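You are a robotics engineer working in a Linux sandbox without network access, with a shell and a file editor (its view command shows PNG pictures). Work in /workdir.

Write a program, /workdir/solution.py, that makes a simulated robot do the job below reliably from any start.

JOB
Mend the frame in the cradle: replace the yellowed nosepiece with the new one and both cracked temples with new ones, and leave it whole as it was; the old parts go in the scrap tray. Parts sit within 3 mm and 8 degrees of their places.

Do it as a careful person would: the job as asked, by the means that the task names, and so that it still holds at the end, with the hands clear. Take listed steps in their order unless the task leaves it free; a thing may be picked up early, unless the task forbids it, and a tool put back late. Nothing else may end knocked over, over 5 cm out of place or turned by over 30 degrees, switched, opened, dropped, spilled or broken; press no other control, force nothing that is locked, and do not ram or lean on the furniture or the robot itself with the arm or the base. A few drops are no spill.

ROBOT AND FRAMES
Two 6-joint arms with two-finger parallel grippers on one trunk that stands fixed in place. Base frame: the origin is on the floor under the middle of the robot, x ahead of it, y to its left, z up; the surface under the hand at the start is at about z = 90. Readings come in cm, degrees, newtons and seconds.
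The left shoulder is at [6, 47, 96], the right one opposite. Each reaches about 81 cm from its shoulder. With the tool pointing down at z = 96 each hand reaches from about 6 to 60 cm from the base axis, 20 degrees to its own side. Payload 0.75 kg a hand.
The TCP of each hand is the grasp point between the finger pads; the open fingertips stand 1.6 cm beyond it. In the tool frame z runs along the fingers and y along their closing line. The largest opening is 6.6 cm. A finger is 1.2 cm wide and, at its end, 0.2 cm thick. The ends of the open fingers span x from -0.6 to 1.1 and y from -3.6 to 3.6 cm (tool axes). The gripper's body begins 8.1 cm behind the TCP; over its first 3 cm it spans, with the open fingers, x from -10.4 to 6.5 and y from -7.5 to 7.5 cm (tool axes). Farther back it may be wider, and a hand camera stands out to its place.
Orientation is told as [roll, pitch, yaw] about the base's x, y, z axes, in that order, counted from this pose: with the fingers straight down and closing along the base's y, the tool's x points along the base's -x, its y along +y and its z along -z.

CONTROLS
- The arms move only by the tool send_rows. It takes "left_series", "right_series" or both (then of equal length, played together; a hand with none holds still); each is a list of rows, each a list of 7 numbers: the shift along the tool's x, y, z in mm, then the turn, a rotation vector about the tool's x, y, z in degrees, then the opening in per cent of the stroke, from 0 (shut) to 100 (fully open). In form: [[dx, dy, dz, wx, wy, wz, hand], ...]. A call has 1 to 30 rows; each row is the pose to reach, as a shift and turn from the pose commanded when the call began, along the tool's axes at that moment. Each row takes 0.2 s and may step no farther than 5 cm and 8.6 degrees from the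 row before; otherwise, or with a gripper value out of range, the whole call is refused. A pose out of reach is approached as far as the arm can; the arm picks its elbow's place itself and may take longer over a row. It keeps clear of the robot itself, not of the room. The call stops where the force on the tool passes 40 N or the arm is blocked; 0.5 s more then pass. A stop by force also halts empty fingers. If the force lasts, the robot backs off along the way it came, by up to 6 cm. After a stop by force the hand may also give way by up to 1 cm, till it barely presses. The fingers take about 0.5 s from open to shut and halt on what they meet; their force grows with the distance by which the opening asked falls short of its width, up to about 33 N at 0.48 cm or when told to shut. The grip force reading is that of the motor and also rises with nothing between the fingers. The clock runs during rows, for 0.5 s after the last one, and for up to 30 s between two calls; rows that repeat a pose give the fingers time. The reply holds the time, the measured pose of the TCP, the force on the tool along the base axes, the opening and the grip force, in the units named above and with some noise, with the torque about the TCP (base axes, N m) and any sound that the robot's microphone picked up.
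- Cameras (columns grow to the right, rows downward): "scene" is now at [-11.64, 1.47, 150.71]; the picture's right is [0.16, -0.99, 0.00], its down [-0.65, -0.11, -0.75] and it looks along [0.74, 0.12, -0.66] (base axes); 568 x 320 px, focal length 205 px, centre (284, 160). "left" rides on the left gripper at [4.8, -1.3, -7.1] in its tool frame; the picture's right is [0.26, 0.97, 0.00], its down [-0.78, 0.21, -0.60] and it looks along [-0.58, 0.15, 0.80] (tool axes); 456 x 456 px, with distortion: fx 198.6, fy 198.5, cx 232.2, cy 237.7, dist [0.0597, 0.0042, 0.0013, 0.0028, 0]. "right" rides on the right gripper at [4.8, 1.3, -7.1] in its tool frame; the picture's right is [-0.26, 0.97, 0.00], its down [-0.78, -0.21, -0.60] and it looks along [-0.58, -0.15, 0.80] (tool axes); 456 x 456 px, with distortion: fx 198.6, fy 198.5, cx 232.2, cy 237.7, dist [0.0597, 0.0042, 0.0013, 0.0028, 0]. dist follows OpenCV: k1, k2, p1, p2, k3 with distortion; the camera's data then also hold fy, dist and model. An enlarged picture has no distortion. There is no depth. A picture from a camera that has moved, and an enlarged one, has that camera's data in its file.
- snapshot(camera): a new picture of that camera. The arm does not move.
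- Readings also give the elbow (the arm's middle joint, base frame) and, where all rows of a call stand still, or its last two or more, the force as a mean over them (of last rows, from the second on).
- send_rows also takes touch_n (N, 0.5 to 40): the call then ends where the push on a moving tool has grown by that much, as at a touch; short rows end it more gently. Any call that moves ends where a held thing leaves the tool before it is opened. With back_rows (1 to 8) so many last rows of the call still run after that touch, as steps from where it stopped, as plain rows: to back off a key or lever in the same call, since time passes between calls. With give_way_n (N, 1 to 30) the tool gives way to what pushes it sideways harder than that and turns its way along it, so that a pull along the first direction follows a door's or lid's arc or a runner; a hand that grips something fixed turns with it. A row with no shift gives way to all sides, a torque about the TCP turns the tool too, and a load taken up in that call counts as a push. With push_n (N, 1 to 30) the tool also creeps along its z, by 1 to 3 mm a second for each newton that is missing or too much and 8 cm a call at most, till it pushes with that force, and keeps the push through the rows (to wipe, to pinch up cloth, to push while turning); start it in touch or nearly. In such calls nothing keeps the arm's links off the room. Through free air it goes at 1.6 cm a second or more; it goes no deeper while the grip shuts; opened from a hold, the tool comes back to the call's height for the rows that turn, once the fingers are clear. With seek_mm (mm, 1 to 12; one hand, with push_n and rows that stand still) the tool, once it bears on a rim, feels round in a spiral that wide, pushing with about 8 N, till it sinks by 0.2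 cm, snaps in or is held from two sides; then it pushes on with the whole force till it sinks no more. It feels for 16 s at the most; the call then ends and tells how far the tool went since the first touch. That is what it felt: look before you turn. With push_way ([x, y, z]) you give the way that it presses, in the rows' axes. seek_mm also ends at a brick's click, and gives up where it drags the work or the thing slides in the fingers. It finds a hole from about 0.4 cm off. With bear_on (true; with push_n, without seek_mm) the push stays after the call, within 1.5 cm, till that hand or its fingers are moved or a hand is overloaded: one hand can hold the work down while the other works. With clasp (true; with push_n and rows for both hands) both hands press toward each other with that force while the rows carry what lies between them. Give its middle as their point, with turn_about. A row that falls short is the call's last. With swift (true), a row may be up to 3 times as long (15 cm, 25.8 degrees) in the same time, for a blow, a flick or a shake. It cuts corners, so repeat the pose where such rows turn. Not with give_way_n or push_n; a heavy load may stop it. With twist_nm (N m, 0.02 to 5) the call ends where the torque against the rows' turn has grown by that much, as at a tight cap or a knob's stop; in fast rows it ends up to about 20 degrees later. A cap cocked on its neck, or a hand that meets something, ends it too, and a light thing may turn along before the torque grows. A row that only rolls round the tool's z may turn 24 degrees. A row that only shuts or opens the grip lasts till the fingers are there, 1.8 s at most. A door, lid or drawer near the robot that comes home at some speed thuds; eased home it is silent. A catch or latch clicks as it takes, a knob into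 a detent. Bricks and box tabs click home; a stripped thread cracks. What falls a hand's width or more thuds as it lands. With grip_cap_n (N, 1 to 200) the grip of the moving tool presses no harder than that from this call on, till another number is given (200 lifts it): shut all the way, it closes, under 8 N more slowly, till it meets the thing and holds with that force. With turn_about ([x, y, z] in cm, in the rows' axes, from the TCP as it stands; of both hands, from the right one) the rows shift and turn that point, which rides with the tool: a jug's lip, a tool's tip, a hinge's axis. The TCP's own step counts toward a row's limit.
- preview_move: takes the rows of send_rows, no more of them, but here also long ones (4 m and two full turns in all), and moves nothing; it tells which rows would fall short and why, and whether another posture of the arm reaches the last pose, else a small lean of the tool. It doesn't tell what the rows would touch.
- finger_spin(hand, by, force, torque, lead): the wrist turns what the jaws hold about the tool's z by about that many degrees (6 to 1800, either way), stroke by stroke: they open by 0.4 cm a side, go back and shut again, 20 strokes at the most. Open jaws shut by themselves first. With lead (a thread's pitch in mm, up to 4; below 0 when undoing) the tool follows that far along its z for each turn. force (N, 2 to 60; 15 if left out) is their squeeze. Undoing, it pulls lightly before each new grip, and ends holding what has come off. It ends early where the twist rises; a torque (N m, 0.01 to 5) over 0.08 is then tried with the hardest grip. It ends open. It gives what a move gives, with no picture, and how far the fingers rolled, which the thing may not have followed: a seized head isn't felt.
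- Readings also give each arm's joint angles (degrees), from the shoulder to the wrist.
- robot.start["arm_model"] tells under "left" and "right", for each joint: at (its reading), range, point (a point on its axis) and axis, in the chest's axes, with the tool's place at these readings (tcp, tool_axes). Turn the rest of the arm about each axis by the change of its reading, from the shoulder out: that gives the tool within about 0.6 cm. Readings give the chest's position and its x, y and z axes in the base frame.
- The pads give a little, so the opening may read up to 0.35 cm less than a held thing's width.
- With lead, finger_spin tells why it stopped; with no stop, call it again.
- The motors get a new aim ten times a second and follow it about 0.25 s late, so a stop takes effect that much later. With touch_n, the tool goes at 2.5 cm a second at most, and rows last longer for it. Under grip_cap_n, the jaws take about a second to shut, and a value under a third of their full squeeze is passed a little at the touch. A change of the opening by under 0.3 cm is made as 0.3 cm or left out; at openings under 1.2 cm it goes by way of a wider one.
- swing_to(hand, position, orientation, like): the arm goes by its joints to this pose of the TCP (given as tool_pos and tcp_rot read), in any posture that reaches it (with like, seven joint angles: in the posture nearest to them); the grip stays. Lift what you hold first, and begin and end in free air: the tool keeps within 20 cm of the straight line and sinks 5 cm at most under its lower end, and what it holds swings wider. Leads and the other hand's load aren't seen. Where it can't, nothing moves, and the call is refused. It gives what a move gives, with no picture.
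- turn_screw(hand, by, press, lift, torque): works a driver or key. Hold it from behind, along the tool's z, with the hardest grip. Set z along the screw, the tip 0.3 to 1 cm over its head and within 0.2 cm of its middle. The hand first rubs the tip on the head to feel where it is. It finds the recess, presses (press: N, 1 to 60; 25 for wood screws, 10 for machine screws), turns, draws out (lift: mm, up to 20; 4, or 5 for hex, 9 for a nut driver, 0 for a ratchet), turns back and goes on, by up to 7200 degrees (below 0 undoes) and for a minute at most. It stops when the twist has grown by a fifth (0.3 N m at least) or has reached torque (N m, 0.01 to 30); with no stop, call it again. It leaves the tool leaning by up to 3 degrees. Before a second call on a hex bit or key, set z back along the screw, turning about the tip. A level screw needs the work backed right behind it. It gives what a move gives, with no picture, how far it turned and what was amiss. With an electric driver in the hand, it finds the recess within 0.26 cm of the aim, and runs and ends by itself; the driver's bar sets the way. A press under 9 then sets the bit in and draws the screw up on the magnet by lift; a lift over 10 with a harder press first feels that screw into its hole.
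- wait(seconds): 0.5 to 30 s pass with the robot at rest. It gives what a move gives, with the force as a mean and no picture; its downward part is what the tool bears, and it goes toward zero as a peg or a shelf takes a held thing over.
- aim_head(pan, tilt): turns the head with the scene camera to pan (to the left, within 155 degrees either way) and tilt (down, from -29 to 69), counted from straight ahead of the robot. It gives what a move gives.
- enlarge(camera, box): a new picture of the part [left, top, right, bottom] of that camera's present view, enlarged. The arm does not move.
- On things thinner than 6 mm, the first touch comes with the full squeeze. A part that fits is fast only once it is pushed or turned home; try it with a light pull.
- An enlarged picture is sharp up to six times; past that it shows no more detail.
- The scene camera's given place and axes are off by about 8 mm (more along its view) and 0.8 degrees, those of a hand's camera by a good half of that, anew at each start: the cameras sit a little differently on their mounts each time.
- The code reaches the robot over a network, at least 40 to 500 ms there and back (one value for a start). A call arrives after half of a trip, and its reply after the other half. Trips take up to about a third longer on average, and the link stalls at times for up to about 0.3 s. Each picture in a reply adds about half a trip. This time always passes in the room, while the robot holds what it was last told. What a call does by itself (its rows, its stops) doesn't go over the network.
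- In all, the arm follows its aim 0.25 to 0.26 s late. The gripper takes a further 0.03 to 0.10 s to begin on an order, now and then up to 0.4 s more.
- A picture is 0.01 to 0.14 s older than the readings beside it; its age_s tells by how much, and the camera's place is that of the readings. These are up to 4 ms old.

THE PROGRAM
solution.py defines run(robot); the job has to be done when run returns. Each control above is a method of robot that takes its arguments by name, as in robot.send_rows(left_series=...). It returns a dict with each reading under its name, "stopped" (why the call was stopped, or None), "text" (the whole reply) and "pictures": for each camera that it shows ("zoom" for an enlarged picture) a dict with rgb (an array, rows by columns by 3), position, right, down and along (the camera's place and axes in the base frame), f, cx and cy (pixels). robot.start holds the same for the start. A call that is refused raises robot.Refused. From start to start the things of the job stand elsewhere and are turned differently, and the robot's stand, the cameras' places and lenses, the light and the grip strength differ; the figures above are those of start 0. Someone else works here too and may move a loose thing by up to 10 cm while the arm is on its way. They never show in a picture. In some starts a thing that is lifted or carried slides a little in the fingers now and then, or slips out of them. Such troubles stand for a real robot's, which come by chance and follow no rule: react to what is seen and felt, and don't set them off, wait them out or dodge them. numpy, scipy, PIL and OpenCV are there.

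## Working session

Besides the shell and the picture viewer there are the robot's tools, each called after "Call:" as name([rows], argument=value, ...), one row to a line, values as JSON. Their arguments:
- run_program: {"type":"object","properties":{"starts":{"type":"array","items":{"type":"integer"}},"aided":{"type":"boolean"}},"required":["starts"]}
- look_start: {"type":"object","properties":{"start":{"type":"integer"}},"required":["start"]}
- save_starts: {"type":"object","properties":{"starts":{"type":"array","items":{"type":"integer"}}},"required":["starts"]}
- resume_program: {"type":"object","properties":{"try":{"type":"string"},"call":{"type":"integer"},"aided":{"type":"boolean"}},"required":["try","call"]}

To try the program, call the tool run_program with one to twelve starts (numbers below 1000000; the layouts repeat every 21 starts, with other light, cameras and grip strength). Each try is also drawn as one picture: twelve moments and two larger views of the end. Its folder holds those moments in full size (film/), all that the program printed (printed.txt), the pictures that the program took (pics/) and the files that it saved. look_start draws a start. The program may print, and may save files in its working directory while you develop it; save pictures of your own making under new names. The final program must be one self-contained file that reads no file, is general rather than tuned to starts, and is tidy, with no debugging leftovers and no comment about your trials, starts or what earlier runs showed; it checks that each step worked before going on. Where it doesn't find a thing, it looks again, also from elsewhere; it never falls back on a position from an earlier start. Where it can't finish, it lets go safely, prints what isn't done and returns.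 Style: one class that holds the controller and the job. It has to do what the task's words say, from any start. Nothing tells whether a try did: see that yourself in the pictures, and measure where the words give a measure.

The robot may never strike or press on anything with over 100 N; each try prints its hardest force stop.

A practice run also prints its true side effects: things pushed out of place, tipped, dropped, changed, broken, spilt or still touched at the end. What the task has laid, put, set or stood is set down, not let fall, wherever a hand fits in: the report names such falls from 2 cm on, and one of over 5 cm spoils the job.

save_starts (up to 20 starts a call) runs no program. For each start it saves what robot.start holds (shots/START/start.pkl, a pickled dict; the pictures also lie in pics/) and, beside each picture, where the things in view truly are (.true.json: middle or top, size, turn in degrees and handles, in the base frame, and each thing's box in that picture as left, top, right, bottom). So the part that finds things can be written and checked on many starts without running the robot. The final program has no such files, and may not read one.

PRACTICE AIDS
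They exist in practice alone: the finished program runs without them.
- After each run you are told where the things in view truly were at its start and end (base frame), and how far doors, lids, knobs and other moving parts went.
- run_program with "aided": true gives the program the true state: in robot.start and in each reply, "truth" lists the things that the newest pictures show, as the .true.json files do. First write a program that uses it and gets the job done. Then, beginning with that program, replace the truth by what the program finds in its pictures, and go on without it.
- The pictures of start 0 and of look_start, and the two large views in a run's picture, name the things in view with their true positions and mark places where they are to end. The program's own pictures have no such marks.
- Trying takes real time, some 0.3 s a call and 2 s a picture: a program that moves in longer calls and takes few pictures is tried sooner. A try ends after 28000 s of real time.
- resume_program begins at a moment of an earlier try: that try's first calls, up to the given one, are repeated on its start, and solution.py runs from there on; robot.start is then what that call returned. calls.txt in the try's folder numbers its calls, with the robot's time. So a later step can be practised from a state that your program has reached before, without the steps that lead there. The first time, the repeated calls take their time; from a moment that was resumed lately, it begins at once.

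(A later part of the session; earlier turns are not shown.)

```bash
cd /workdir && cat src/a_geo.py src/b_shapes.py
```

```text
"""Mend the spectacle frame in the cradle: a new nosepiece and two new temples.

Lengths are in cm, angles in degrees, poses are 4 x 4 matrices.  The motors' readings are
off by centimetres and degrees, so every hand measures its own error against the work with
its camera before it touches anything.
"""
from itertools import islice, product
from types import SimpleNamespace as Bag

import cv2
import numpy as np
from scipy.ndimage import percentile_filter
from scipy.spatial.transform import Rotation

# ------------------------------------------------------------------------------ poses

X, Y, Z = np.eye(3)


def turn(vector):
    """Rotation matrices of rotation vectors."""
    vector = np.asarray(vector, float)
    matrix = Rotation.from_rotvec(vector.reshape(-1, 3), degrees=True).as_matrix()
    return matrix.reshape(vector.shape + (3,))


def about(axis, degrees):
    return turn(np.multiply.outer(degrees, axis))


def angle(R):
    return Rotation.from_matrix(R[:3, :3]).as_rotvec(degrees=True)


def pose(R=np.eye(3), p=(0, 0, 0)):
    T = np.zeros(np.broadcast_shapes(np.shape(R)[:-2], np.shape(p)[:-1]) + (4, 4))
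    T[..., :3, :3], T[..., :3, 3], T[..., 3, 3] = R, p, 1
    return T


def shift(p):
    return pose(p=p)


def inv(T):
    return np.linalg.inv(T)


def put(T, points):
    """The points as the pose, or each of a stack of poses, places them."""
    points = np.asarray(points, float)
    place = T[:3, 3] if T.ndim == 2 else T[:, None, :3, 3]
    return points @ np.swapaxes(T[..., :3, :3], -1, -2) + place


def length(v):
    return np.linalg.norm(v, axis=-1)


def heading(v):
    return np.degrees(np.arctan2(v[..., 1], v[..., 0]))


def lean(T):
    """How far the z axis of a pose is from upright."""
    return np.degrees(np.arccos(np.clip(T[..., 2, 2], -1, 1)))


def best_of(merit, count):
    """The indices of the highest merits, leaving out the impossible."""
    return [i for i in np.argsort(-merit)[:count] if merit[i] > -np.inf]


def spread_out(poses, merit, count):
    """The best few poses that aren't much alike."""
    chosen = []
    while len(chosen) < count and (merit > -np.inf).any():
        chosen.append(poses[merit.argmax()])
        unlike = length(put(poses, -8 * Z[None])[:, 0] - put(chosen[-1], -8 * Z))
        merit = np.where(unlike > 3.5, merit, -np.inf)
    return chosen


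# ------------------------------------------------------------------------------- arms

UPPER_ARM, FOREARM, WRIST, CRANK = 30.594, 30.0, 19.98, 11.31
LOWEST = np.array([-170, -95, 27, -168, 12, -170])
HIGHEST = np.array([170, 66, 160, 168, 120, 170])
SLACK = np.array([0.3, 0.65, 0.3, 0.25, 0.2, 0.25])     # half the dead band of each joint
STIFFNESS = np.array([135, 340, 400, 88, 130, 40])      # of each joint, N cm per degree
STROKE, EMPTY = 6.6, 0.12                               # openings of the fingers
FINGERTIP = np.array([0.33, 0, 1.6])
FINGERS_DOWN = np.diag([-1.0, 1, -1])
STAND_OFF = shift(-3.5 * Z)                             # from a grip back along the fingers


def arm_model(name):
    """An arm as the robot believes it; the shoulder's place and the joints' errors are learnt."""
    side = 1 if name == "left" else -1
    axes = [(0.256 * side, 0.967, 0), (-0.776, 0.205 * side, -0.597), (-0.577, 0.153 * side, 0.802)]
    return Bag(name=name, side=side, shoulder=np.array([6, 47 * side, 96.0]), error=np.zeros(6),
               camera=pose(np.transpose(axes), (4.8, -1.3 * side, -7.1)))


def pointing(yaw, tilt, spin=0):
    """Hand axes: the fingers lean by tilt towards yaw and are rolled by spin."""
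    return about(Z, yaw) @ about(-Y, tilt) @ FINGERS_DOWN @ about(Z, spin)


def tips_at(point, R, depth=0):
    """The hand's pose whose fingertips reach past the point by depth."""
    return pose(R, point) @ shift(np.multiply.outer(depth, Z) - FINGERTIP)


def tips_on(point, R):
    """The hand's pose whose shut fingertips stand on the point with their lowest corner."""
    return pose(R, point) @ shift(np.multiply.outer(np.clip(3 * R[..., 2, 0], -0.45, 0.45), X) - FINGERTIP)


def joints_for(arm, T):
    """Inverse kinematics; a pose out of reach gives a straight elbow."""
    R = T[..., :3, :3]
    w = T[..., :3, 3] - WRIST * R[..., 2] - arm.shoulder
    cosine = ((w * w).sum(-1) - UPPER_ARM ** 2 - FOREARM ** 2) / (2 * UPPER_ARM * FOREARM)
    bend = np.arccos(np.clip(cosine, -1, 1))
    lift = np.arctan2(length(w[..., :2]), w[..., 2]) - np.arctan2(
        FOREARM * np.sin(bend), UPPER_ARM + FOREARM * np.cos(bend))
    lift, bend = np.degrees(lift), np.degrees(bend)
    M = np.swapaxes(about(Z, heading(w)) @ about(Y, lift + bend), -1, -2) @ R
    roll = heading(M[..., 2, :2] * (-1, 1))
    q = [heading(w), lift - CRANK, bend + CRANK, heading(M[..., 2]), lean(M), roll]
    return np.stack(q, -1) - arm.error


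def links_at(arm, q):
    """Forward kinematics: the poses of the forearm (at the elbow) and of the hand."""
    q = np.moveaxis(q + arm.error, -1, 0)
    waist = about(Z, q[0])
    elbow = arm.shoulder + UPPER_ARM * (waist @ about(Y, q[1] + CRANK))[..., 2]
    forearm = waist @ about(Y, q[1] + q[2]) @ about(Z, q[3])
    R = forearm @ about(Y, q[4]) @ about(Z, q[5])
    return pose(forearm, elbow), pose(R, elbow + FOREARM * forearm[..., 2] + WRIST * R[..., 2])


def hand_at(arm, q):
    return links_at(arm, q)[1]


def levers(arm, q, point):
    """Per degree of each joint: the shift of a point that rides with the hand, and the turn."""
    moves = hand_at(arm, q + 0.01 * np.eye(6)) @ inv(hand_at(arm, q))
    return np.array([np.r_[put(T, point) - point, angle(T)] for T in moves]).T * 100


def reserve(arm, T):
    """Degrees left to the nearest joint limit; below zero where the pose can't be taken."""
    q = joints_for(arm, T)
    return np.minimum(q - LOWEST, HIGHEST - q).min(-1)


# ------------------------------------------------------------------- solids and clearance

CORNERS = np.array(list(product((-1.0, 1.0), repeat=3)))
BEVELS = np.array([v / length(v) for v in (CORNERS[1:] + 1) / 2])
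EDGES = [(i, i | bit) for i in range(8) for bit in (1, 2, 4) if not i & bit]
FACES = np.array([[i for i in range(8) if bool(i & bit) == side][:3]
                  for bit in (1, 2, 4) for side in (False, True)])


def block(middle, size, bevel=0, R=np.eye(3)):
    """The corners of a box, with rounded edges if a bevel is given."""
    points = CORNERS * (np.array(size) / 2 - bevel)
    if bevel:
        points = (points[:, None] + CORNERS[:, None] * BEVELS * bevel * 1.04).reshape(-1, 3)
    return points @ R.T + middle


def span(x0, x1, y0, y1, z0, z1, bevel=0):
    low, high = np.array([x0, y0, z0]), np.array([x1, y1, z1])
    return block((low + high) / 2, high - low, bevel)


def wedge(back, front):
    """Corners between two rectangles, each given as x0, x1, y0, y1, z."""
    return np.array([(r[i], r[2 + j], r[4]) for i in (0, 1) for j in (0, 1) for r in (back, front)])


def placed(T, pieces):
    return [put(T, piece) for piece in pieces]


def solid(boxes):
    """Six-sided boxes as their planes, their corners and points along their edges."""
    boxes = np.array(boxes)
    a, b, c = np.moveaxis(boxes[:, FACES], 2, 0)
    normal = np.cross(b - a, c - a)
    normal *= (np.sign(((a - boxes.mean(1)[:, None]) * normal).sum(2)) / length(normal))[..., None]
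    planes = np.concatenate([normal, -(normal * a).sum(2, keepdims=True)], 2)
    edges = [np.linspace(box[i], box[j], int(min(length(box[i] - box[j]), 20) / 1.1) + 2)[1:-1]
             for box in boxes for i, j in EDGES]
    corners = boxes.reshape(-1, 3)
    return Bag(planes=planes.swapaxes(0, 1).astype("f4"), corners=corners,
               points=np.concatenate(edges + [corners]))


def distance(points, body):
    """The least distance of each row of points from a solid."""
    points = points.astype("f4")
    outside = points @ body.planes[0, :, :3].T + body.planes[0, :, 3]
    for plane in body.planes[1:]:
        np.maximum(outside, points @ plane[:, :3].T + plane[:, 3], out=outside)
    return outside.min((-1, -2))


def clearance(mover, poses, room):
    """The gap between the room and a solid at each of its poses."""
    chunks = np.array_split(poses, len(poses) // 40 + 1)
    return np.concatenate([np.minimum(distance(put(T, mover.points), room),
                                      distance(put(inv(T), room.corners), mover)) for T in chunks])


def blocked(a, b, body):
    """Whether the lines from the points a to the points b pass through a solid."""
    fa, fb = (np.einsum("...i,fmi->...fm", p.astype("f4"), body.planes[..., :3]) + body.planes[..., 3]
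              for p in np.broadcast_arrays(a, b))
    t = fa / np.where(fa == fb, 1, fa - fb)
    enter = np.where(fa > 0, np.where(fb > 0, 2, t), 0).max(-2)
    return (enter < np.where(fb > 0, t, 1).min(-2)).any(-1)


def fingertip_shape(gap):
    finger = wedge((-1.85, 1.75, 0.43, 2.15, -3), (-0.17, 0.83, 0, 0.15, 1.6)) + gap / 2 * Y
    return [finger, finger * (1, -1, 1)]


def hand_shape(arm, gap):
    """Everything of a hand behind its fingertips."""
    root = wedge((-2.8, 3, 0.4, 2.5, -7.5), (-1.85, 1.75, 0.43, 2.15, -3)) + gap / 2 * Y
    lens = -1.4 * arm.side
    return [root, root * (1, -1, 1),
            span(-2.6, 3.3, -7.6, 7.6, -10.4, -7.5), span(-3.7, 1.5, -2.1, 2.1, -14, -10),
            span(-10.7, -3.5, -2.3, 2.3, -14.4, -9.8), span(-2.8, 2.8, -3, 3, -22.5, -14),
            span(3.3, 6.6, lens - 1.3, lens + 1.3, -9.5, -6.9)]


FOREARM_SHAPE = span(-3, 3, -3, 3, 0, FOREARM + 2)


# ----------------------------------------------------------------------------- the work
# The origin of a thing is on the bench under its middle; that of a part is where its peg begins.

BENCH, LENS_TOP, NOSE_TOP, TRAY_FLOOR = 90.0, 1.5, 1.12, 0.4
SEATS = {"left": shift((0.8, 6.35, 2.48)), "right": shift((0.8, -6.35, 2.48)), "nose": shift((0.8, 0, 2.29))}
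HOLDERS = {"left": shift((4.5, 2.4, 1.6)), "right": shift((4.5, -2.4, 1.6))}
CRADLE_RIDGE = span(-2.7, -2.25, -5, 5, 1.2, 1.7)


def grid(*choices):
    """Every combination of the choices, as one array for each."""
    return np.array(list(product(*choices)), float).T


def both_sides(pieces):
    return pieces + [piece * (1, -1, 1) for piece in pieces]


def thing(name, colour, shape, bulk, marks, yaws, rests=(np.eye(4),), sure=0.5, **more):
    """Something on the bench: its shape is what is seen, its bulk what the arms keep clear of.

    Marks are points to aim cameras at, yaws and rests the ways in which it may lie, and sure is
    the share of its outline that has to match.
    """
    return Bag(name=name, colour=colour, shape=shape, bulk=bulk, marks=np.array(marks, float),
               yaws=yaws, rests=rests, rest=rests[0], sure=sure, at=None, **more)


def others(things, without):
    return [thing for thing in things if all(thing is not other for other in without)]


def boxes_of(things, kind="bulk"):
    return [box for thing in things if thing.at is not None for box in placed(thing.at, getattr(thing, kind))]


def resting(shape, *turns):
    """The poses in which a shape lies on the bench when turned so."""
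    return [pose(R, -(np.concatenate(shape) @ R[2]).min() * Z) for R in turns]


def rim():
    """A lens's rim: a tube along a rounded rectangle, in convex pieces."""
    t, u = np.radians(np.arange(0, 361, 11.25)), np.radians(np.arange(0, 360, 22.5))
    way, half = np.c_[np.cos(t), np.sin(t), 0 * t], np.array([1.9, 2.35, 1])
    line, out = np.sign(way) * np.abs(way) ** 0.56 * half, np.sign(way) * np.abs(way) ** 1.44 / half
    rings = (line + (0, 3.3, 1.44))[:, None] + 0.24 * (
        (out / length(out)[:, None])[:, None] * np.cos(u)[:, None] + np.outer(np.sin(u), Z))
    return [np.r_[a, b] for a, b in zip(rings, rings[1:])]


def slab(half_x, half_y, radius, height):
    """A plate with rounded corners."""
    x, y, z, t = grid((-1, 1), (-1, 1), (0, height), np.radians(range(0, 91, 15)))
    return np.c_[x * (half_x - radius + radius * np.cos(t)), y * (half_y - radius + radius * np.sin(t)), z]


def spectacle_frame():
    hinge = [span(0.22, 1.38, 5.6, 6.8, 1.2, 1.8, 0.1), span(0.225, 1.375, 5.925, 6.775, 1.7, 2.48)]
    bridge = [span(0.34, 1.26, -1.1, 1.1, 1.2, 1.68, 0.08), span(0.42, 1.18, -0.525, 0.525, 1.6, 2.28)]
    cradle = [span(-3.2, 3.2, -9.8, 9.8, 0, 0.5), span(-3.2, 3.2, -7.8, 7.8, 0, 1.7)]
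    marks = [(1.9 * np.cos(a), side * (3.3 + 2.4 * np.sin(a)), 1.7)
             for side in (1, -1) for a in np.radians(range(0, 360, 36))] + [(0.8, 6.9, 1.7), (0.8, -6.9, 1.7)]
    return thing("frame", "blue", both_sides(rim() + hinge) + bridge, cradle + both_sides(hinge[1:]),
                 marks, range(-30, 31, 10), sure=0.4)


def scrap_tray():
    walls = both_sides([span(-9.5, 9.5, 5.1, 5.5, 0, 3.5)])
    walls += [span(x - 0.2, x + 0.2, -5.5, 5.5, 0, 3.5) for x in (-9.3, 9.3)]
    marks = np.c_[grid((-9.5, -3, 3, 9.5), (-5.5, 5.5), (3.5,)).T]
    return thing("scrap tray", "red", [slab(9.5, 5.5, 1, 3.5)], walls, marks, range(-90, 90, 10))


def spares_board():
    holders = both_sides([span(3.65, 5.35, 1.9, 2.9, 0.8, 3.4)]) + [span(-4.6, -2.4, -1.1, 1.1, 0.8, 2.2)]
    marks = np.c_[grid((-7, 0, 7), (-5, 5), (0.8,)).T]
    return thing("spares board", "green", [slab(7, 5, 0.75, 0.8)], [span(-7, 7, -5, 5, 0, 0.8)] + holders,
                 marks, range(-90, 90, 10))


def temple(name, colour, seat):
    """A temple, gripped by the faces or the edges of its shank."""
    shape = [wedge((-0.555, 0.555, -0.195, 0.195, 0), (-0.34, 0.34, -0.195, 0.195, 10.18)),
             block((-1.22, 0, 11.61), (0.86, 0.39, 3.55), 0, about(Y, -32.5)),
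             span(-0.29, 0.29, -0.14, 0.14, -0.58, 0.1)]
    marks = [(0, 0, z) for z in (-0.58, 1, 2.5, 7, 10)] + [(-2.2, 0, 13.2)]
    height, yaw, skew, tilt, spin = grid((3.5, 4.5, 6, 8), range(0, 360, 90), (0, -12, 12), range(30, 96, 8), (0, 180))
    by_edges = yaw % 180 > 0
    grips = tips_at(np.outer(height, Z), pointing(yaw + skew, tilt, spin), np.where(by_edges, 0.65, 0.85))
    y, way, yaw, slope, roll = grid((-2, 0, 2), (0, 180), (-15, 0, 15), (75, 90, 105), range(0, 360, 30))
    middle = np.array([-0.7, 0, 6.5])
    scrapped = pose(about(Z, way + yaw) @ about(Y, slope) @ about(Z, roll), np.outer(y, Y)) @ shift(-middle)
    return thing(name, colour, shape, shape, marks, range(0, 360, 10), resting(shape, about(X, 90), about(X, -90)),
                 seat=seat, peg=0.58, top=None, near_peg=np.array(marks[:3]), middle=middle, opening=2.2, grips=grips, scrapped=scrapped,
                 grip_cost=0.03 * height + 0.03 * np.abs(skew) + 0.004 * np.abs(tilt - 65),
                 fit_cost=np.where((skew == 0) & (spin == 0), 0.1 * height + 1.4 * by_edges, np.inf))


def nosepiece(name, colour):
    """A nosepiece, gripped across its wings or from the end of a wing to the back of its bar."""
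    def pieces(bevel):
        wing = block((-0.625, 0.754, 0.6), (2.08, 0.455, 1.02), 0.8 * bevel, about(Z, -13))
        return [span(-0.4, 0.4, -0.83, 0.83, 0, 1.12, bevel), *both_sides([wing]),
                span(-0.15, 0.15, -0.29, 0.29, -0.5, 0.1)]

    marks = [(0, 0, -0.5), *np.concatenate(both_sides([np.array([(0.3, 0.7, 1.1), (-1.6, 1, 1.1), (-1.6, 1, 0.1)])]))]
    yaw, tilt, bank, spin = grid((0, 180), range(0, 65, 8), (0, -10, 10), (0, 180))
    across = tips_at(np.array([-0.55, 0, 0.6]), about(X, bank) @ pointing(yaw, tilt, spin), 0.35)
    grip_cost, fit_cost = 0.004 * tilt + 0.04 * np.abs(bank), 0.03 * np.abs(bank)
    side, skew, tilt, bank, spin = grid((1, -1), (0, 13, 24), range(0, 65, 8), (0, -10, 10, 20), (0, 180))
    along = tips_at(np.c_[0 * side - 0.62, -0.72 * side, 0 * side + 0.6],
                    about(Y, bank) @ pointing(side * (90 + skew), tilt, spin), 0.35)
    grip_cost = np.r_[grip_cost, 0.3 + 0.004 * tilt + 0.025 * np.abs(bank) + 0.01 * np.abs(skew - 10)]
    x, y, yaw, slope, roll = grid((-4, 0, 4), (-2, 0, 2), range(0, 360, 30), (-30, 0, 30), (-40, 0, 40))
    middle = np.array([-0.6, 0, 0.5])
    scrapped = pose(about(Z, yaw) @ about(Y, slope) @ about(X, roll), np.c_[x, y, 0 * x]) @ shift(-middle)
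    return thing(name, colour, pieces(0.24), pieces(0), marks, range(0, 360, 15), resting(pieces(0.24), about(Y, -20)),
                 seat="nose", peg=0.5, top=NOSE_TOP, near_peg=np.array(marks), middle=middle, opening=3.2, grips=np.r_[across, along], scrapped=scrapped,
                 grip_cost=grip_cost, fit_cost=np.r_[fit_cost, np.full(len(along), np.inf)])
```

```bash
cd /workdir && cat src/c_vision.py
```

```text
# ------------------------------------------------------------------------------ pictures


def view_of(picture, correction=np.eye(4)):
    """An undistorted picture, rid of its colour cast, with the corrected pose of its camera."""
    axes = np.stack([picture["right"], picture["down"], picture["along"]], 1)
    T = correction @ pose(Rotation.from_matrix(axes).as_matrix(), picture["position"])
    image = cv2.GaussianBlur(picture["rgb"].astype("f4"), (0, 0), 0.8)
    some = image[::4, ::4].reshape(-1, 3)
    grey = some[(some.min(1) > 0.75 * some.max(1)) & (some.min(1) > 70) & (some.max(1) < 245)]
    if len(grey) > 500:
        image *= np.median(grey.mean(1, keepdims=True) / grey, 0)
    return Bag(T=T, image=image, size=np.array(image.shape[1::-1]), f=picture["f"],
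               centre=np.array([picture["cx"], picture["cy"]], float), masks={}, hide=[], from_head=False)


def pixels(view, points):
    local = put(inv(view.T), points)
    return local[..., :2] / np.maximum(local[..., 2:], 0.3) * view.f + view.centre


def rays(view, uv):
    uv = (np.asarray(uv, float) - view.centre) / view.f
    ray = np.concatenate([uv, np.ones(uv.shape[:-1] + (1,))], -1) @ view.T[:3, :3].T
    return ray / length(ray)[..., None]


def on_level(view, uv, z):
    """Where the pixels' rays meet a level plane."""
    ray = rays(view, uv)
    return view.T[:3, 3] + ray * (z - view.T[2, 3]) / ray[..., 2:]


def brighter(view):
    """The brightness of each pixel over that of the unshaded bench round it; only small things stand out."""
    grey = view.image.min(2)
    cm = int(np.clip(view.f / (view.T[2, 3] - BENCH), 3, 60))
    opened = cv2.morphologyEx(grey, cv2.MORPH_OPEN, np.ones((2 * cm + 1, 2 * cm + 1), "u1"))
    bench = percentile_filter(cv2.resize(grey, 2 * view.size // cm, interpolation=cv2.INTER_AREA), 80, 15)
    return grey / (np.maximum(opened, cv2.resize(bench, view.size)) + 1)


def mask(view, colour):
    """How well each pixel has the colour, from 0 to 1."""
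    if colour not in view.masks:
        r, g, b = np.moveaxis(view.image, 2, 0)
        most, least = view.image.max(2), view.image.min(2)
        share = {
            "blue": lambda: ((b - np.maximum(r, g)) / (b + 12) - 0.19) / 0.16,
            "pale blue": lambda: (0.16 - np.abs((b - r) / (b + 12) - 0.24)) / 0.06,
            "green": lambda: ((g - np.maximum(r, b)) / (g + 12) - 0.10) / 0.08,
            "red": lambda: ((r - np.maximum(g, b)) / (r + 12) - 0.30) / 0.15,
            "yellow": lambda: ((np.minimum(r, 1.3 * g) - b) / (r + 12) - 0.45) / 0.15,
            "black": lambda: (75 - most) / 20,
            "white": lambda: np.minimum((brighter(view) - 1.07) / 0.15, (least / (most + 1) - 0.65) / 0.1),
        }[colour]()
        view.masks[colour] = np.clip(share, 0, 1).astype("f4")
    return view.masks[colour]


def sample(image, uv):
    uv = np.asarray(uv, "f4")
    return cv2.remap(image, uv[..., 0], uv[..., 1], cv2.INTER_LINEAR, borderMode=cv2.BORDER_REPLICATE)


def cover(view, pieces, scale=1):
    """The pixels that convex pieces cover."""
    canvas = np.zeros(np.round(view.size[::-1] * scale).astype(int), "u1")
    for piece in pieces:
        if ((piece - view.T[:3, 3]) @ view.T[:3, 2]).min() > 0.5:
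            hull = cv2.convexHull(((pixels(view, piece) + 0.5) * scale - 0.5).astype("f4"))
            cv2.fillConvexPoly(canvas, np.round(hull * 16).astype("i4"), 1, shift=4)
    return canvas


def outline(view, pieces, hide=(), step=4):
    """Samples along the silhouette: points, their pixels and the outward normals."""
    found = [np.zeros((0, 7))]
    for piece in pieces:
        depth = (piece - view.T[:3, 3]) @ view.T[:3, 2]
        uv = pixels(view, piece)
        if depth.min() < 0.5 or (uv.max(0) < 0).any() or (uv.min(0) > view.size).any():
            continue
        a = cv2.convexHull(uv.astype("f4"), returnPoints=False)[:, 0]
        b = np.roll(a, -1)
        side = length(uv[b] - uv[a]) + 1e-9
        way = np.r_[0, np.cumsum(side)]
        along = np.arange(step / 2, way[-1], step)
        i = np.searchsorted(way, along) - 1
        a, b, t = a[i], b[i], ((along - way[i]) / side[i])[:, None]
        deep = t * depth[a, None] / (t * depth[a, None] + (1 - t) * depth[b, None])
        normal = (uv[b] - uv[a])[:, ::-1] * (1, -1) / side[i, None]
        found.append(np.c_[piece[a] + deep * (piece[b] - piece[a]), uv[a] + t * (uv[b] - uv[a]), normal])
    found = np.concatenate(found)
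    found = found[((found[:, 3:5] > 3) & (found[:, 3:5] < view.size - 4)).all(1)]
    u, v = np.round(found[:, 3:5] + 2 * found[:, 5:]).astype(int).T
    covered = cover(view, pieces) | cv2.dilate(cover(view, hide), np.ones((7, 7), "u1"))
    return np.split(found[covered[v, u] == 0], (3, 5), axis=1)


def nearest_edges(view, uv, normal, reach, colour):
    """Along each normal: the offset of the best edge out of the colour, and its strength."""
    steps = np.arange(-int(reach) - 5, int(reach) + 6.0)
    line = uv[:, None] + steps[:, None] * normal[:, None]
    seen = sample(view.image, line)
    slope = np.zeros(seen.shape[:2])
    slope[:, 1:-1] = length(seen[:, 2:] - seen[:, :-2])
    strength = slope / (slope + 25) * ((line > 0) & (line < view.size - 1)).all(2)
    if colour:
        share = sample(mask(view, colour), line)
        strength[:, 3:-3] *= np.clip(share[:, :-6] - share[:, 6:], 0, 1)
    nearness = np.exp(-0.5 * (steps / max(0.8 * reach, 1.5)) ** 2)
    rows = np.arange(len(uv))
    best = (strength * nearness)[:, 5:-5].argmax(1) + 5
    weight = strength[rows, best]
    best += slope[rows[:, None], best[:, None] + np.arange(-2, 3)].argmax(1) - 2
    around = best[:, None] + np.arange(-2, 3)
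    peak = np.maximum(slope[rows[:, None], around] - 0.5 * slope[rows, best, None], 0) + 1e-6
    return (peak * steps[around]).sum(1) / peak.sum(1), np.where(weight > 0.15, weight, 0)


def fit(pieces, T, views, colour, spread, reaches=(16, 10, 6, 4, 3, 3), prior=None, pivot=None):
    """Move a shape from the pose T until its silhouette lies on the edges in the views.

    Spread tells how far (three shifts, three turns) it may be from the prior pose.  Returns the
    pose, the share and number of silhouette samples matched, and the covariance about the pivot.
    """
    prior = T if prior is None else prior
    pivot = np.concatenate(pieces).mean(0) if pivot is None else pivot
    for reach in reaches:
        middle, terms = put(T, pivot), []
        for view in views:
            points, uv, normal = outline(view, placed(T, pieces), view.hide)
            if len(points):
                local = put(inv(view.T), points)
                across = np.c_[normal, -(normal * local[:, :2]).sum(1) / local[:, 2]]
                gain = view.f / local[:, 2:] * across @ view.T[:3, :3].T
                terms.append(np.c_[gain, np.radians(np.cross(points - middle, gain)),
                                   np.c_[nearest_edges(view, uv, normal, reach, colour)]])
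        if not terms:
            return Bag(T=T, share=0, count=0, crispness=0)
        terms = np.concatenate(terms)
        J, offset, weight = terms[:, :6], terms[:, 6], terms[:, 7]
        back = np.r_[put(prior, pivot) - middle, angle(prior @ inv(T))]
        spring = np.diag((6 + reach ** 2 / 2) / np.square(spread))
        step = np.zeros(6)
        for width in (1, 0.6, 0.4, 0.3, 0.3):
            w = weight / (1 + ((offset - J @ step) / max(0.7, reach * width)) ** 2)
            step = np.linalg.solve(J.T @ (J * w[:, None]) + spring, J.T @ (w * offset) + spring @ back)
        T = shift(middle + step[:3]) @ pose(turn(step[3:])) @ shift(-middle) @ T
    matched = (weight > 0) & (np.abs(offset - J @ step) < 1.5)
    doubt = np.linalg.inv(J[matched].T @ J[matched] / 9 + np.diag(1 / np.square(spread)))
    return Bag(T=T, share=matched.mean(), count=matched.sum(), crispness=(weight * matched).mean(), doubt=doubt)


def slide(pieces, trials, view, colour, reach):
    """Rough search: each trial pose swung about the camera to cover the colour; the best first."""
    scale = 0.35
    border = int(reach * scale) + 1
    field = (mask(view, colour) - 0.25) * (1 - cover(view, view.hide))
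    field = np.pad(cv2.resize(field, tuple(np.round(view.size * scale).astype(int)), interpolation=cv2.INTER_AREA), border)
    eye, found = view.T[:3, 3], []
    for T in trials:
        stencil = cover(view, placed(T, pieces), scale).astype("f4")
        _, score, _, at = cv2.minMaxLoc(cv2.matchTemplate(field, stencil, cv2.TM_CCORR))
        uv = np.clip(pixels(view, put(T, np.concatenate(pieces).mean(0))), 0, view.size)
        swing = turn(np.degrees(np.cross(rays(view, uv), rays(view, uv + (np.array(at) - border) / scale))))
        found.append((score / np.sqrt(stencil.sum() + 1), shift(eye) @ pose(swing) @ shift(-eye) @ T))
    return [T for _, T in sorted(found, key=lambda item: -item[0])]


def near_and_far(view, T, middle, rolls=(-6, -3, 0, 3, 6), scales=(0.9, 0.95, 1, 1.05, 1.1)):
    """Trial poses that are rolled about, and moved along, the line of sight."""
    eye = view.T[:3, 3]
    return [shift(eye + (middle - eye) * far) @ pose(about((middle - eye) / length(middle - eye), roll))
            @ shift(-middle) @ T for roll, far in product(rolls, scales)]


def lying(thing, rest, yaw, point):
    """The pose of a thing that rests on the bench with its middle over the point."""
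    T = pose(about(Z, yaw)) @ rest
    return shift(np.r_[(point - put(T, thing.marks.mean(0)))[:2], BENCH]) @ T


def grounded(view, thing, rest, T):
    """The resting pose that looks most like T."""
    middle, spin = thing.marks.mean(0), (T @ inv(rest))[:3, :3]
    point = on_level(view, pixels(view, put(T, middle)), BENCH + put(rest, middle)[2])
    return lying(thing, rest, heading(spin[:2, 0] + spin[1::-1, 1] * (1, -1)), point)


def edge_colour(thing):
    """White is too like the bench to tell edges by."""
    return None if thing.colour == "white" else thing.colour


def worth(seen):
    return seen.share * min(seen.count, 40)


def refit(view, thing, rest, T, spread):
    """Fit a resting thing.  The head tells its distance badly, so there it is set back on the bench."""
    seen = fit(thing.shape, T, [view], edge_colour(thing), (spread, spread, 1 if view.from_head else 0.3, 1, 1, 10 * spread))
    seen.rest, seen.T = rest, grounded(view, thing, rest, seen.T) if view.from_head else seen.T
    if not edge_colour(thing):      # the bench's grain makes faint edges anywhere
        seen.share = min(seen.share, 1.2 * seen.crispness)
    return seen


def match(view, thing, point, reach):
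    """The best fit of a thing that lies within reach of a point."""
    reach = reach * view.f / length(point - view.T[:3, 3])
    return max((refit(view, thing, rest, grounded(view, thing, rest, T), 1) for rest in thing.rests
                for T in slide(thing.shape, [lying(thing, rest, yaw, point) for yaw in thing.yaws],
                               view, thing.colour, reach)[:5]), key=worth)


def miscoloured(part, T, views, seat):
    """How much of a temple's end isn't blue where its shank would be, or is blue where its peg would be."""
    wrong, whole = 0, 1
    above_mouth = np.clip(put(inv(T), seat[:3, 3])[2], -part.peg, 0)
    for view in views:
        shank, peg = (cover(view, [put(T, np.c_[piece[:, :2], np.clip(piece[:, 2], above_mouth, 1)])]) for piece in part.shape[::2])
        seen, blue = 1 - cover(view, view.hide), mask(view, part.colour)
        wrong += (seen * np.where(shank, 1 - blue, peg * blue)).sum()
        whole += (seen * (shank | peg)).sum()
    return wrong / whole


def fit_held(part, hand, views, seat, enough):
    """Fit a part that the hand holds; it is where it was, unless it fits clearly better having slid."""
    was, spread = hand @ part.in_hand, (0.3, 0.3, 0.3, 3, 3, 2)

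    def measure(x, z, pivot, reaches):
        T = hand @ shift(FINGERTIP + (x, 0, z)) @ pose(about(Y, pivot)) @ shift(-FINGERTIP) @ part.in_hand
        seen = fit(part.shape[:-1], T, views, edge_colour(part), spread, reaches, pivot=0 * Z)
        seen = fit(part.shape, seen.T, views, None, spread, (5, 4, 3), prior=T, pivot=0 * Z)
        seen.wrong = 0 if part.top else miscoloured(part, seen.T, views, seat)
        seen.merit = seen.share - seen.wrong - 0.1 * length((seen.T - was)[:3, 3]) - 0.004 * abs(pivot)
        return seen

    fits = [measure(0, 0, 0, reaches) for reaches in ((12, 8, 5), (30, 20, 12, 8, 5))]
    if max(seen.merit for seen in fits) < enough:
        fits += [measure(*slid, (24, 14, 8, 5)) for slid in grid((-0.35, 0, 0.35), (-0.7, -0.35, 0, 0.35), (-14, 0, 14)).T]
    return max(fits, key=lambda seen: seen.merit * np.sqrt(seen.count / seen.share if seen.share else 0))


def unexplained(view, colour):
    """The mask of a colour without what the things known account for."""
    return mask(view, colour) * (1 - cv2.dilate(cover(view, view.hide), np.ones((5, 5), "u1")))


def blobs(view, colour, radius, region):
    """The points of a region of the bench round which most of a colour shows, the likeliest first."""
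    width = 0.4 * radius * view.f / length(region.mean(0) - view.T[:3, 3])
    found = unexplained(view, colour) * cover(view, [region])
    mass = cv2.GaussianBlur(found, (0, 0), width) - 0.7 * cv2.GaussianBlur(found, (0, 0), 2 * width)
    while mass.max() > 0.004:
        uv = cv2.minMaxLoc(mass)[3]
        cv2.circle(mass, uv, int(3 * width), 0, -1)
        yield on_level(view, uv, BENCH + 1)


def patches(view, colour):
    """The outlines, at the bench's level, of the sizeable patches of a colour."""
    found = cv2.morphologyEx((unexplained(view, colour) > 0.5).astype("u1"), cv2.MORPH_CLOSE, np.ones((7, 7), "u1"))
    outlines = [on_level(view, uv[:, 0], BENCH + 0.5)
                for uv in cv2.findContours(found, cv2.RETR_EXTERNAL, cv2.CHAIN_APPROX_SIMPLE)[0]]
    return [points for points in outlines if cv2.contourArea(cv2.convexHull(points[:, :2].astype("f4"))) > 5]
```

```bash
cd /workdir && cat src/d_core.py src/f_plan.py
```

```text
# ------------------------------------------------------------------------------- the job


class Mender:
    """The controller and the job.  A step that goes wrong raises RuntimeError and is tried again."""

    def __init__(self, robot):
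        self.robot = robot
        self.now = dict(robot.start)
        self.lenses = dict(robot.start["pictures"])
        self.sounds = ""
        self.left, self.right = self.arms = [arm_model(name) for name in ("left", "right")]
        for arm, other in zip(self.arms, self.arms[::-1]):
            arm.other, arm.believed = other, arm_model(arm.name)
            arm.doubt = np.diag(np.square([1.5, 1, 1.2, 3, 2, 2, 1, 1, 0.3]))   # of errors and shoulder
            arm.checked_at = self.joints(arm)       # joint angles at the last measurement
            arm.mount = np.eye(4)                   # error of the camera's place in the hand
            arm.slack = SLACK.copy()
            arm.lead = np.zeros(6)                  # how far each joint's command is ahead
            arm.opening = STROKE
            arm.load = None                         # the part in the hand
        self.frame, self.tray, self.board = spectacle_frame(), scrap_tray(), spares_board()
        self.old = [temple("cracked left temple", "pale blue", "left"),
                    temple("cracked right temple", "pale blue", "right"), nosepiece("yellowed nosepiece", "yellow")]
        self.new = [nosepiece("new nosepiece", "white"),
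                    temple("new right temple", "blue", "right"), temple("new left temple", "blue", "left")]
        self.parts = self.old + self.new
        for part, place in zip(self.parts, ("seat", "seat", "seat", "bench", "board", "board")):
            part.place = place
        self.bench = Bag(name="bench", at=shift(BENCH * Z), bulk=[span(15, 100, -90, 90, -10, 0)])
        self.clutter = Bag(name="clutter", at=shift(BENCH * Z), bulk=[span(24, 100, -90, 90, 0, 16)])

    # ---- readings

    def call(self, control, **arguments):
        reply = getattr(self.robot, control)(**arguments)
        self.now.update(reply)
        self.sounds += "".join(line for line in reply["text"].splitlines() if line.startswith("heard"))
        for arm in self.arms:
            if arm.load and self.gap(arm) < EMPTY:
                part = self.unload(arm, "bench")
                part.at, arm.lead = None, np.zeros(6) if reply.get("stopped") else arm.lead
                raise RuntimeError(f"the {part.name} slipped out of the {arm.name} hand")
        return reply

    def reading(self, arm):
        R = Rotation.from_euler("xyz", self.now[arm.name + "_tcp_rot"], degrees=True).as_matrix()
        return pose(R @ FINGERS_DOWN, self.now[arm.name + "_tool_pos"])

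    def joints(self, arm):
        return joints_for(arm.believed, self.reading(arm))

    def hand(self, arm):
        return hand_at(arm, self.joints(arm))

    def gap(self, arm):
        return self.now[arm.name + "_finger_gap"]

    def held(self, arm):
        """The pose of the part in a hand."""
        return self.hand(arm) @ arm.load.in_hand

    def load(self, arm, part):
        part.in_hand = inv(self.hand(arm)) @ part.at
        arm.load, part.at, part.place = part, None, "hand"

    def unload(self, arm, place):
        part = arm.load
        part.at, part.place, arm.load = self.held(arm), place, None
        return part

    def seat(self, part):
        return self.frame.at @ SEATS[part.seat]

    # ---- motion

    def send(self, arm, steps, **options):
        """Rows to poses that are given in the axes of the hand's last command."""
        share = float(100 * arm.opening / STROKE)
        rows = [[*map(float, T[:3, 3] * 10), *map(float, angle(T)), share] for T in steps]
        return self.call("send_rows", **{arm.name + "_series": rows}, **options)

    def command(self, arm, aims, **options):
        """Command these joint angles, one set to a row; tells whether nothing stopped them."""
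        origin = hand_at(arm.believed, self.joints(arm) + arm.lead)
        reply = self.send(arm, inv(origin) @ hand_at(arm.believed, np.array(aims)), **options)
        arm.lead = np.zeros(6) if reply["stopped"] else aims[-1] - self.joints(arm)
        return not reply["stopped"]

    def play(self, arm, path, free=True, **options):
        """Follow joint angles, commanding each joint ahead by its dead band, which free moves learn."""
        for part in np.array_split(path, (len(path) + 29) // 30):
            begin, before = self.joints(arm), arm.lead
            lead, anchor, aims = before, begin, []
            for q in part:
                moves = np.abs(q - anchor) > (0.04, 0.04, 0.05, 0.1, 0.1, 0.1)
                lead = np.where(moves, np.sign(q - anchor) * arm.slack, lead)
                anchor = np.where(moves, q, anchor)
                aims.append(anchor + lead)
            if not self.command(arm, aims, **options):
                return False
            end = self.joints(arm)
            went = (end - begin) * np.sign(lead) > 0.15
            if free and np.abs(end - begin).max() < 12:
                short = np.clip((anchor - end) * np.sign(lead), -0.5, 0.5)
                turned = went & (lead * before < -0.8 * arm.slack ** 2)
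                arm.slack = np.clip(arm.slack + 0.15 * turned * short, 0.4 * SLACK, 2 * SLACK)
            arm.lead = np.clip(np.where(went, lead * 2, arm.lead), -arm.slack, arm.slack)
        return True

    def line(self, arm, goal, step=1.5, **options):
        """Move straight to a pose."""
        T = self.hand(arm)
        way, swing = goal[:3, 3] - T[:3, 3], angle(goal @ inv(T))
        t = np.linspace(0, 1, int(max(length(way) / step, length(swing) / 4)) + 2)[1:, None]
        poses = pose(turn(t * swing) @ T[:3, :3], T[:3, 3] + t * way)
        return self.play(arm, joints_for(arm, poses), **options)

    def settle(self, arm, goal, within, tries=2):
        """Move straight to a pose and correct until the fingertips are there."""
        for _ in range(tries):
            if not self.line(arm, goal):
                raise RuntimeError(f"the {arm.name} hand was stopped on its way")
            if length(put(self.hand(arm), FINGERTIP) - put(goal, FINGERTIP)) < within:
                return

    def descend(self, arm, T, beyond):
        """Go down to a pose or a touch; the joints' friction alone can pass for a light one."""
        for touch in 4, 8:
            if put(self.hand(arm), FINGERTIP)[2] > put(T, FINGERTIP)[2] + 0.25:
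                self.line(arm, shift(-beyond * Z) @ T, 0.4, free=False, touch_n=touch)

    def bear(self, arm, goal, point, force, rows=2):
        """Hold a pose and wind the joints up so that a point exerts the force."""
        q, begin = joints_for(arm, goal), self.joints(arm) + arm.lead
        wind = np.degrees(force @ levers(arm, q, put(goal, point))[:3]) / STIFFNESS
        rows = max(rows, len(self.between(arm, begin, q + wind)))
        return self.command(arm, np.linspace(begin, q + wind, rows + 1)[1:])

    def fingers(self, arm, opening):
        if opening != arm.opening:
            arm.opening = opening
            self.send(arm, [np.eye(4)] * 2)

    # ---- keeping clear

    def body(self, arm, opening=None):
        """The boxes of a hand, of its fingertips and of its load, in the hand's axes."""
        opening = self.gap(arm) if opening is None else opening
        load = placed(arm.load.in_hand, arm.load.bulk) if arm.load else []
        return hand_shape(arm, opening) + fingertip_shape(opening) + load

    def bulk(self, arm, T=None, opening=None):
        """The boxes of a hand and its forearm in the room."""
        forearm, T = links_at(arm, self.joints(arm) if T is None else joints_for(arm, T))
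        return placed(T, self.body(arm, opening)) + [put(forearm, FOREARM_SHAPE)]

    def room(self, *without):
        return boxes_of(others([self.bench, self.clutter, self.frame, self.tray, self.board, *self.parts], without))

    def gaps(self, arm, q, body, room):
        """The clearance of the hand and its forearm at each row of joint angles."""
        forearm, T = links_at(arm, q)
        axis = put(forearm, np.outer(np.arange(0, FOREARM + 1, 3), Z))
        return np.minimum(clearance(body, T, room), distance(axis, room) - 3.5)

    def free_space(self, arm, poses, body, room, moves=()):
        """The clearance at each pose; -inf where it, or a move from it, is out of reach."""
        gaps = np.full(len(poses), -np.inf)
        if len(poses):
            good = np.min([reserve(arm, shift(move) @ poses) for move in (0 * Z, *moves)], 0) > 1
            if good.any():
                gaps[good] = self.gaps(arm, joints_for(arm, poses[good]), solid(body), solid(room))
        return gaps

    def between(self, arm, a, b):
        """Joint angles from a to b in steps that make good rows."""
        T = hand_at(arm, np.linspace(a, b, 9))
        way = length(np.diff(T[:, :3, 3], axis=0)).max()
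        swing = max(length(angle(U @ inv(V))) for U, V in zip(T[1:], T))
        return np.linspace(a, b, int(8 * max(way / 2.8, swing / 6, np.abs(b - a).max() / 64)) + 2)[1:]

    def route(self, arm, goal, margin, sideways):
        """Joint angles of a way to the goal that keeps the margin, except near its ends."""
        body, room = solid(self.body(arm)), solid(self.room() + self.bulk(arm.other))
        ends = np.array([self.joints(arm), joints_for(arm, goal)])
        poses, tight = hand_at(arm, ends), self.gaps(arm, ends, body, room)
        known = {}

        def free(a, b):
            if (*a, *b) not in known:
                q = np.linspace(a, b, 2 * len(self.between(arm, a, b)) + 1)
                away = length(hand_at(arm, q)[:, None, :3, 3] - poses[:, :3, 3])
                need = np.minimum((tight - 0.2 + 0.04 * margin * away).min(1), margin)
                known[(*a, *b)] = (self.gaps(arm, q, body, room) >= need).all()
            return known[(*a, *b)]

        stops = []
        for q, T in zip(ends, poses):
            inward = (arm.shoulder - T[:3, 3]) * (1, 1, 0) / length(arm.shoulder - T[:3, 3])
            aside = [0 * Z, 9 * inward] + [sideways * v for v in (X, -X, Y, -Y) if sideways]
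            near = np.array([shift(up * Z - back * T[:3, 2] + way) @ T
                             for up, back, way in product((0, 5, 11, 19), (0, 5, 11), aside)])[1:]
            stops.append([q, *joints_for(arm, near[reserve(arm, near) > -3])])
        ways = [np.array([ends[0], a, b, ends[1]]) for a, b in product(*stops)]
        for way in sorted(ways, key=lambda w: length(np.diff(w, axis=0) * (3, 3, 2, 1, 1, 0.5)).sum()):
            if free(*way[:2]) and free(*way[2:]) and free(*way[1:3]):
                return np.concatenate([self.between(arm, a, b) for a, b in zip(way, way[1:])])
        return None

    def travel(self, arm, goal):
        """Go to a pose in free air round everything that is known."""
        for margin, sideways in (3.5, 0), (2.2, 0), (2.2, 4), (1.2, 2):
            path = self.route(arm, goal, margin, sideways)
            if path is not None:
                if not self.play(arm, path):
                    raise RuntimeError(f"the {arm.name} arm was stopped on its way")
                return
        raise RuntimeError(f"the {arm.name} arm has no free way")

    def park(self, *arms):
        """Take the hands out of the way and out of the head's view."""
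        for arm in arms:
            T = pose(pointing(-45 * arm.side, 10), (26, 38 * arm.side, BENCH + 28))
            if length(self.hand(arm)[:3, 3] - T[:3, 3]) > 6:
                self.travel(arm, T)

    # ---- choosing poses

    def clear_at(self, arm, poses, opening, near, moves=(2.5 * Z,)):
        """The clearance at poses where the fingertips are meant to come close to the things in near."""
        hand, tips = hand_shape(arm, opening), fingertip_shape(opening)
        gaps = self.free_space(arm, poses, hand + tips, self.room(self.bench, *near), moves)
        good = (gaps > 0) & (put(poses, np.concatenate(tips))[..., 2].min(1) > BENCH + 0.1)
        gaps[good] = np.minimum(gaps[good], 0.7 + self.free_space(arm, poses[good], hand, boxes_of([self.bench, *near])))
        return np.where(good, gaps, -np.inf)

    def merits(self, arm, part, at, which, near):
        """How good each of the chosen grips is with the part at that pose; -inf where it can't be had."""
        poses, merit = at @ part.grips[which], np.full(len(part.grips), -np.inf)
        near = [Bag(at=at, bulk=part.bulk), *near]
        stood, part.at = part.at, None
        gaps = self.clear_at(arm, poses, part.opening, near)
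        good = gaps > 0.3
        gaps[good] = np.minimum(gaps[good], self.clear_at(arm, poses[good] @ STAND_OFF, part.opening, near, ()) - 0.3)
        part.at = stood
        merit[which] = np.where(gaps > 0.3, np.minimum(gaps, 2) - 0.04 * np.maximum(15 - reserve(arm, poses), 0), -np.inf)
        return merit

    def sweep(self, arm, T, part):
        """The boxes that a hand fills while it goes to a part and lifts it."""
        return [box for U in (T, shift(3 * Z) @ T, shift(6 * Z) @ T, T @ STAND_OFF) for box in self.bulk(arm, U, part.opening)]

    def holds(self, arm, part, ways, sweep=None):
        """Ways to press the frame down while a part is pulled, rated, the best first.

        A way is a point on a lens, or in the middle for the nosepiece, and the hand's three angles.
        On the nosepiece the fingers lie flat and reach over its bar, or they would wedge in its wings.
        """
        x, y, yaw, tilt, spin = ways
        nose = [other for other in others(self.parts, [part]) if other.seat == "nose" and other.place == "seat"]
        on_nose = np.abs(y) < 2
        points = np.c_[np.clip(x, -0.4, 0.8), np.clip(y, -4.4, 4.4), 0 * x + LENS_TOP]
        points[on_nose] = put(SEATS["nose"], NOSE_TOP * Z)
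        edges = np.array([(-1.9, 0), (1.9, 0), (0, -6.7), (0, 6.7)])        # that the frame would tip over
        lever = ((length(edges) ** 2 - edges @ SEATS[part.seat][:2, 3])
                 / (length(edges) ** 2 - points[:, :2] @ edges.T)).max(1)
        points += on_nose[:, None] * (about(Z, yaw) @ (0.55, 0, -0.1))
        poses = self.frame.at @ tips_on(points, pointing(yaw, tilt, spin))
        gaps = np.full(len(poses), -np.inf)
        for some, near in (~on_nose, []), (on_nose & (tilt > 50) & bool(nose), nose):
            some = some & (lever < 2.5) & (tilt < 71)
            gaps[some] = self.clear_at(arm, poses[some], 0, [self.frame, *near])
        if sweep:
            some = gaps > 0
            gaps[some] = np.minimum(gaps[some], 0.7 * self.free_space(arm, poses[some], self.body(arm, 0), sweep))
        merit = (np.minimum(gaps, 2) + 2 * np.minimum(gaps - 1.1, 0) - lever - 0.008 * tilt - 0.3 * on_nose
                 - 0.05 * np.maximum(12 - reserve(arm, poses), 0))
        return [Bag(way=ways[:, i], hold=poses[i], lever=lever[i], gap=gaps[i], merit=merit[i])
                for i in best_of(merit, len(merit))]

    def drop_pose(self, arm, part, in_hand, floor=None):
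        """The hand's pose that lays the part lowest on a floor, or in the scrap tray, and its height there."""
        floor = self.tray.at @ shift(TRAY_FLOOR * Z) if floor is None else floor
        poses = floor @ part.scrapped @ inv(in_hand)
        body = hand_shape(arm, part.opening) + fingertip_shape(part.opening) + placed(in_hand, part.bulk)
        poses = shift(np.outer(floor[2, 3] + 0.4 - put(poses, np.concatenate(body))[..., 2].min(1), Z)) @ poses
        for lift in 0, 0.7, 1.5:
            T = shift(lift * Z) @ poses
            gaps = self.free_space(arm, T, body, self.room(self.bench, part), (6 * Z,))
            height = put(T @ in_hand, [part.middle])[:, 0, 2] - floor[2, 3]
            cost = np.where(gaps > 1, height - 0.5 * np.minimum(gaps, 2.5), np.inf)
            if cost.min() < np.inf:
                return T[cost.argmin()], height[cost.argmin()]
        return None, np.inf

    def nearest_arm(self, point):
        return min(self.arms, key=lambda arm: length(arm.shoulder - point))

    def plan_pull(self, part):
        """The grip by which the hand near the tray pulls the part, and where the other one holds the frame."""
        arm, random = self.nearest_arm(self.tray.at[:3, 3]), np.random.default_rng(0)
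        merit = self.merits(arm, part, part.at, slice(None), [self.frame]) - part.grip_cost

        def paired(grip, ways):
            holds = self.holds(arm.other, part, np.transpose(ways), self.sweep(arm, part.at @ part.grips[grip], part))
            return [Bag(arm=arm, grip=grip, ways=np.array([hold.way for hold in holds[:15]]),
                        score=merit[grip] + best.merit, **vars(best)) for best in holds[:1]]

        ways = []
        for y in -4, -3.3, -2.4, 0, 2.4, 3.3, 4:
            holds = self.holds(arm.other, part, grid((0.4,), (y,), range(-90, 106, 15), range(67, 11, -9 if y else -4), range(0, 360, 30)))
            ways += [hold.way for hold in holds[:600:1 + min(len(holds), 600) // 120]]
        plans = [plan for grip in best_of(merit, 30 if ways else 0) for plan in paired(grip, ways)]
        best = Bag(score=-np.inf)
        for plan in sorted(plans, key=lambda plan: -plan.score)[:8]:
            for spread in 1, 0.7, 0.5, 0.3:
                scatter = spread * random.normal(size=(10, *plan.ways.shape)) * (0.3, 0.3, 7, 4, 12)
                plan, = paired(plan.grip, np.vstack([plan.ways, *(plan.ways + scatter)]))
            if plan.gap > 0.55 and plan.score > best.score:
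                height = self.drop_pose(arm, part, inv(part.grips[plan.grip]))[1]
                plan.score -= 0.5 * max(height - 1.5, 0) if height < 4 else np.inf
                best = max(best, plan, key=lambda plan: plan.score)
        if best.score == -np.inf:
            raise RuntimeError(f"there is no way to pull the {part.name}")
        return best

    def prospects(self, arm, part):
        """How good each grip is for taking the part to where it belongs."""
        if any(part is old for old in self.old):
            return np.full(len(part.grips), 2.0 if arm is self.nearest_arm(self.tray.at[:3, 3]) else -np.inf)
        merit = self.merits(arm, part, self.seat(part), part.fit_cost < np.inf, [self.frame]) - part.fit_cost
        good = merit > -np.inf
        poses, points = self.seat(part) @ part.grips[good], put(self.frame.at, self.frame.marks)
        shown = np.min([self.in_sight(arm, shift(up * Z) @ poses, points, boxes_of([self.clutter, *self.parts]), 1).mean(1)
                        for up in (0, 3)], 0)
        merit[good] -= np.where(shown > 0.2, 2 * np.maximum(0.6 - shown, 0), np.inf)
        return merit

    def free_spots(self, part, rest):
        """Poses in which a part can lie on the bench, well clear of everything."""
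        x, y, yaw = grid((-8, 8), range(-12, 13, 4), range(0, 360, 30))
        spots = np.array([lying(part, rest, a, put(self.frame.at, (b, c, 0))) for a, b, c in zip(yaw, x, y)])
        return spots[clearance(solid(part.bulk), spots, solid(self.room(self.bench, part))) > 2]

    def plan_fetch(self, part):
        """Which hand takes the part with which grip, and where it first lays it for a better grip, if it must."""
        picks = [self.merits(arm, part, part.at, slice(None), []) - part.grip_cost for arm in self.arms]
        ends = [self.prospects(arm, part) for arm in self.arms]
        plans = [Bag(arm=arm, grip=i, spot=None, score=pick[i] + end[i])
                 for arm, pick, end in zip(self.arms, picks, ends) for i in best_of(pick + end, 1)]
        if part.place == "bench" and not any(plan.score > 2 for plan in plans):
            for spot in self.free_spots(part, part.rest):
                onward = max((self.merits(arm, part, spot, best_of(end, 20), []) - part.grip_cost + end).max()
                             for arm, end in zip(self.arms, ends))
                for arm, pick in zip(self.arms, picks):
                    if onward - 1.5 > max([plan.score for plan in plans], default=-np.inf):
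                        both = np.minimum(pick, self.merits(arm, part, spot, best_of(pick, 40), []) - part.grip_cost)
                        plans += [Bag(arm=arm, grip=i, spot=spot, score=onward + both[i] - 3.3) for i in best_of(both, 1)]
        return max(plans, key=lambda plan: plan.score, default=Bag(score=-np.inf))

    def ease(self, first, second):
        """How well two spare parts can be fitted in this order."""
        score = self.plan_fetch(first).score
        stood, first.at = first.at, self.seat(first)
        score = min(score, self.plan_fetch(second).score)
        first.at = stood
        return score

    def lookouts(self, arm, T):
        """Poses from which the other hand sees the part go in, across this hand's line of sight."""
        part, other = arm.load, arm.other
        at = T @ part.in_hand
        yaw, tilt, spin, far = grid(range(-140, 141, 15), range(10, 61, 10), (0, -35, 35, 180), (14, 18, 23, 29))
        aim = 0.6 * put(at, part.middle / 3) + 0.4 * put(self.frame.at, LENS_TOP * Z)
        poses = self.watching(other, aim, pointing(yaw, tilt, spin), far)
        gaps = self.free_space(other, poses, self.body(other), self.room() + self.sweep(arm, T, part))
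        poses, gaps = poses[gaps > 1.5], gaps[gaps > 1.5]
        screens = self.bulk(arm, T)[:9]
        frame_seen = self.frame_in_sight(other, poses, screens).mean(1)
        part_seen = self.in_sight(other, poses, put(at, part.near_peg), self.room(self.bench, self.frame) + screens)
        mine, theirs = at[:3, 3] - (T @ arm.camera)[:3, 3], at[:3, 3] - (poses @ other.camera)[:, :3, 3]
        across = length(np.cross(mine / length(mine), theirs / length(theirs)[:, None]))
        return spread_out(poses, np.minimum(frame_seen, 0.7) + part_seen.mean(1) + 0.5 * part_seen[:, 0] + 1.5 * across
                          + 0.1 * np.minimum(gaps, 3.5) - 0.03 * length(theirs), 3)
```

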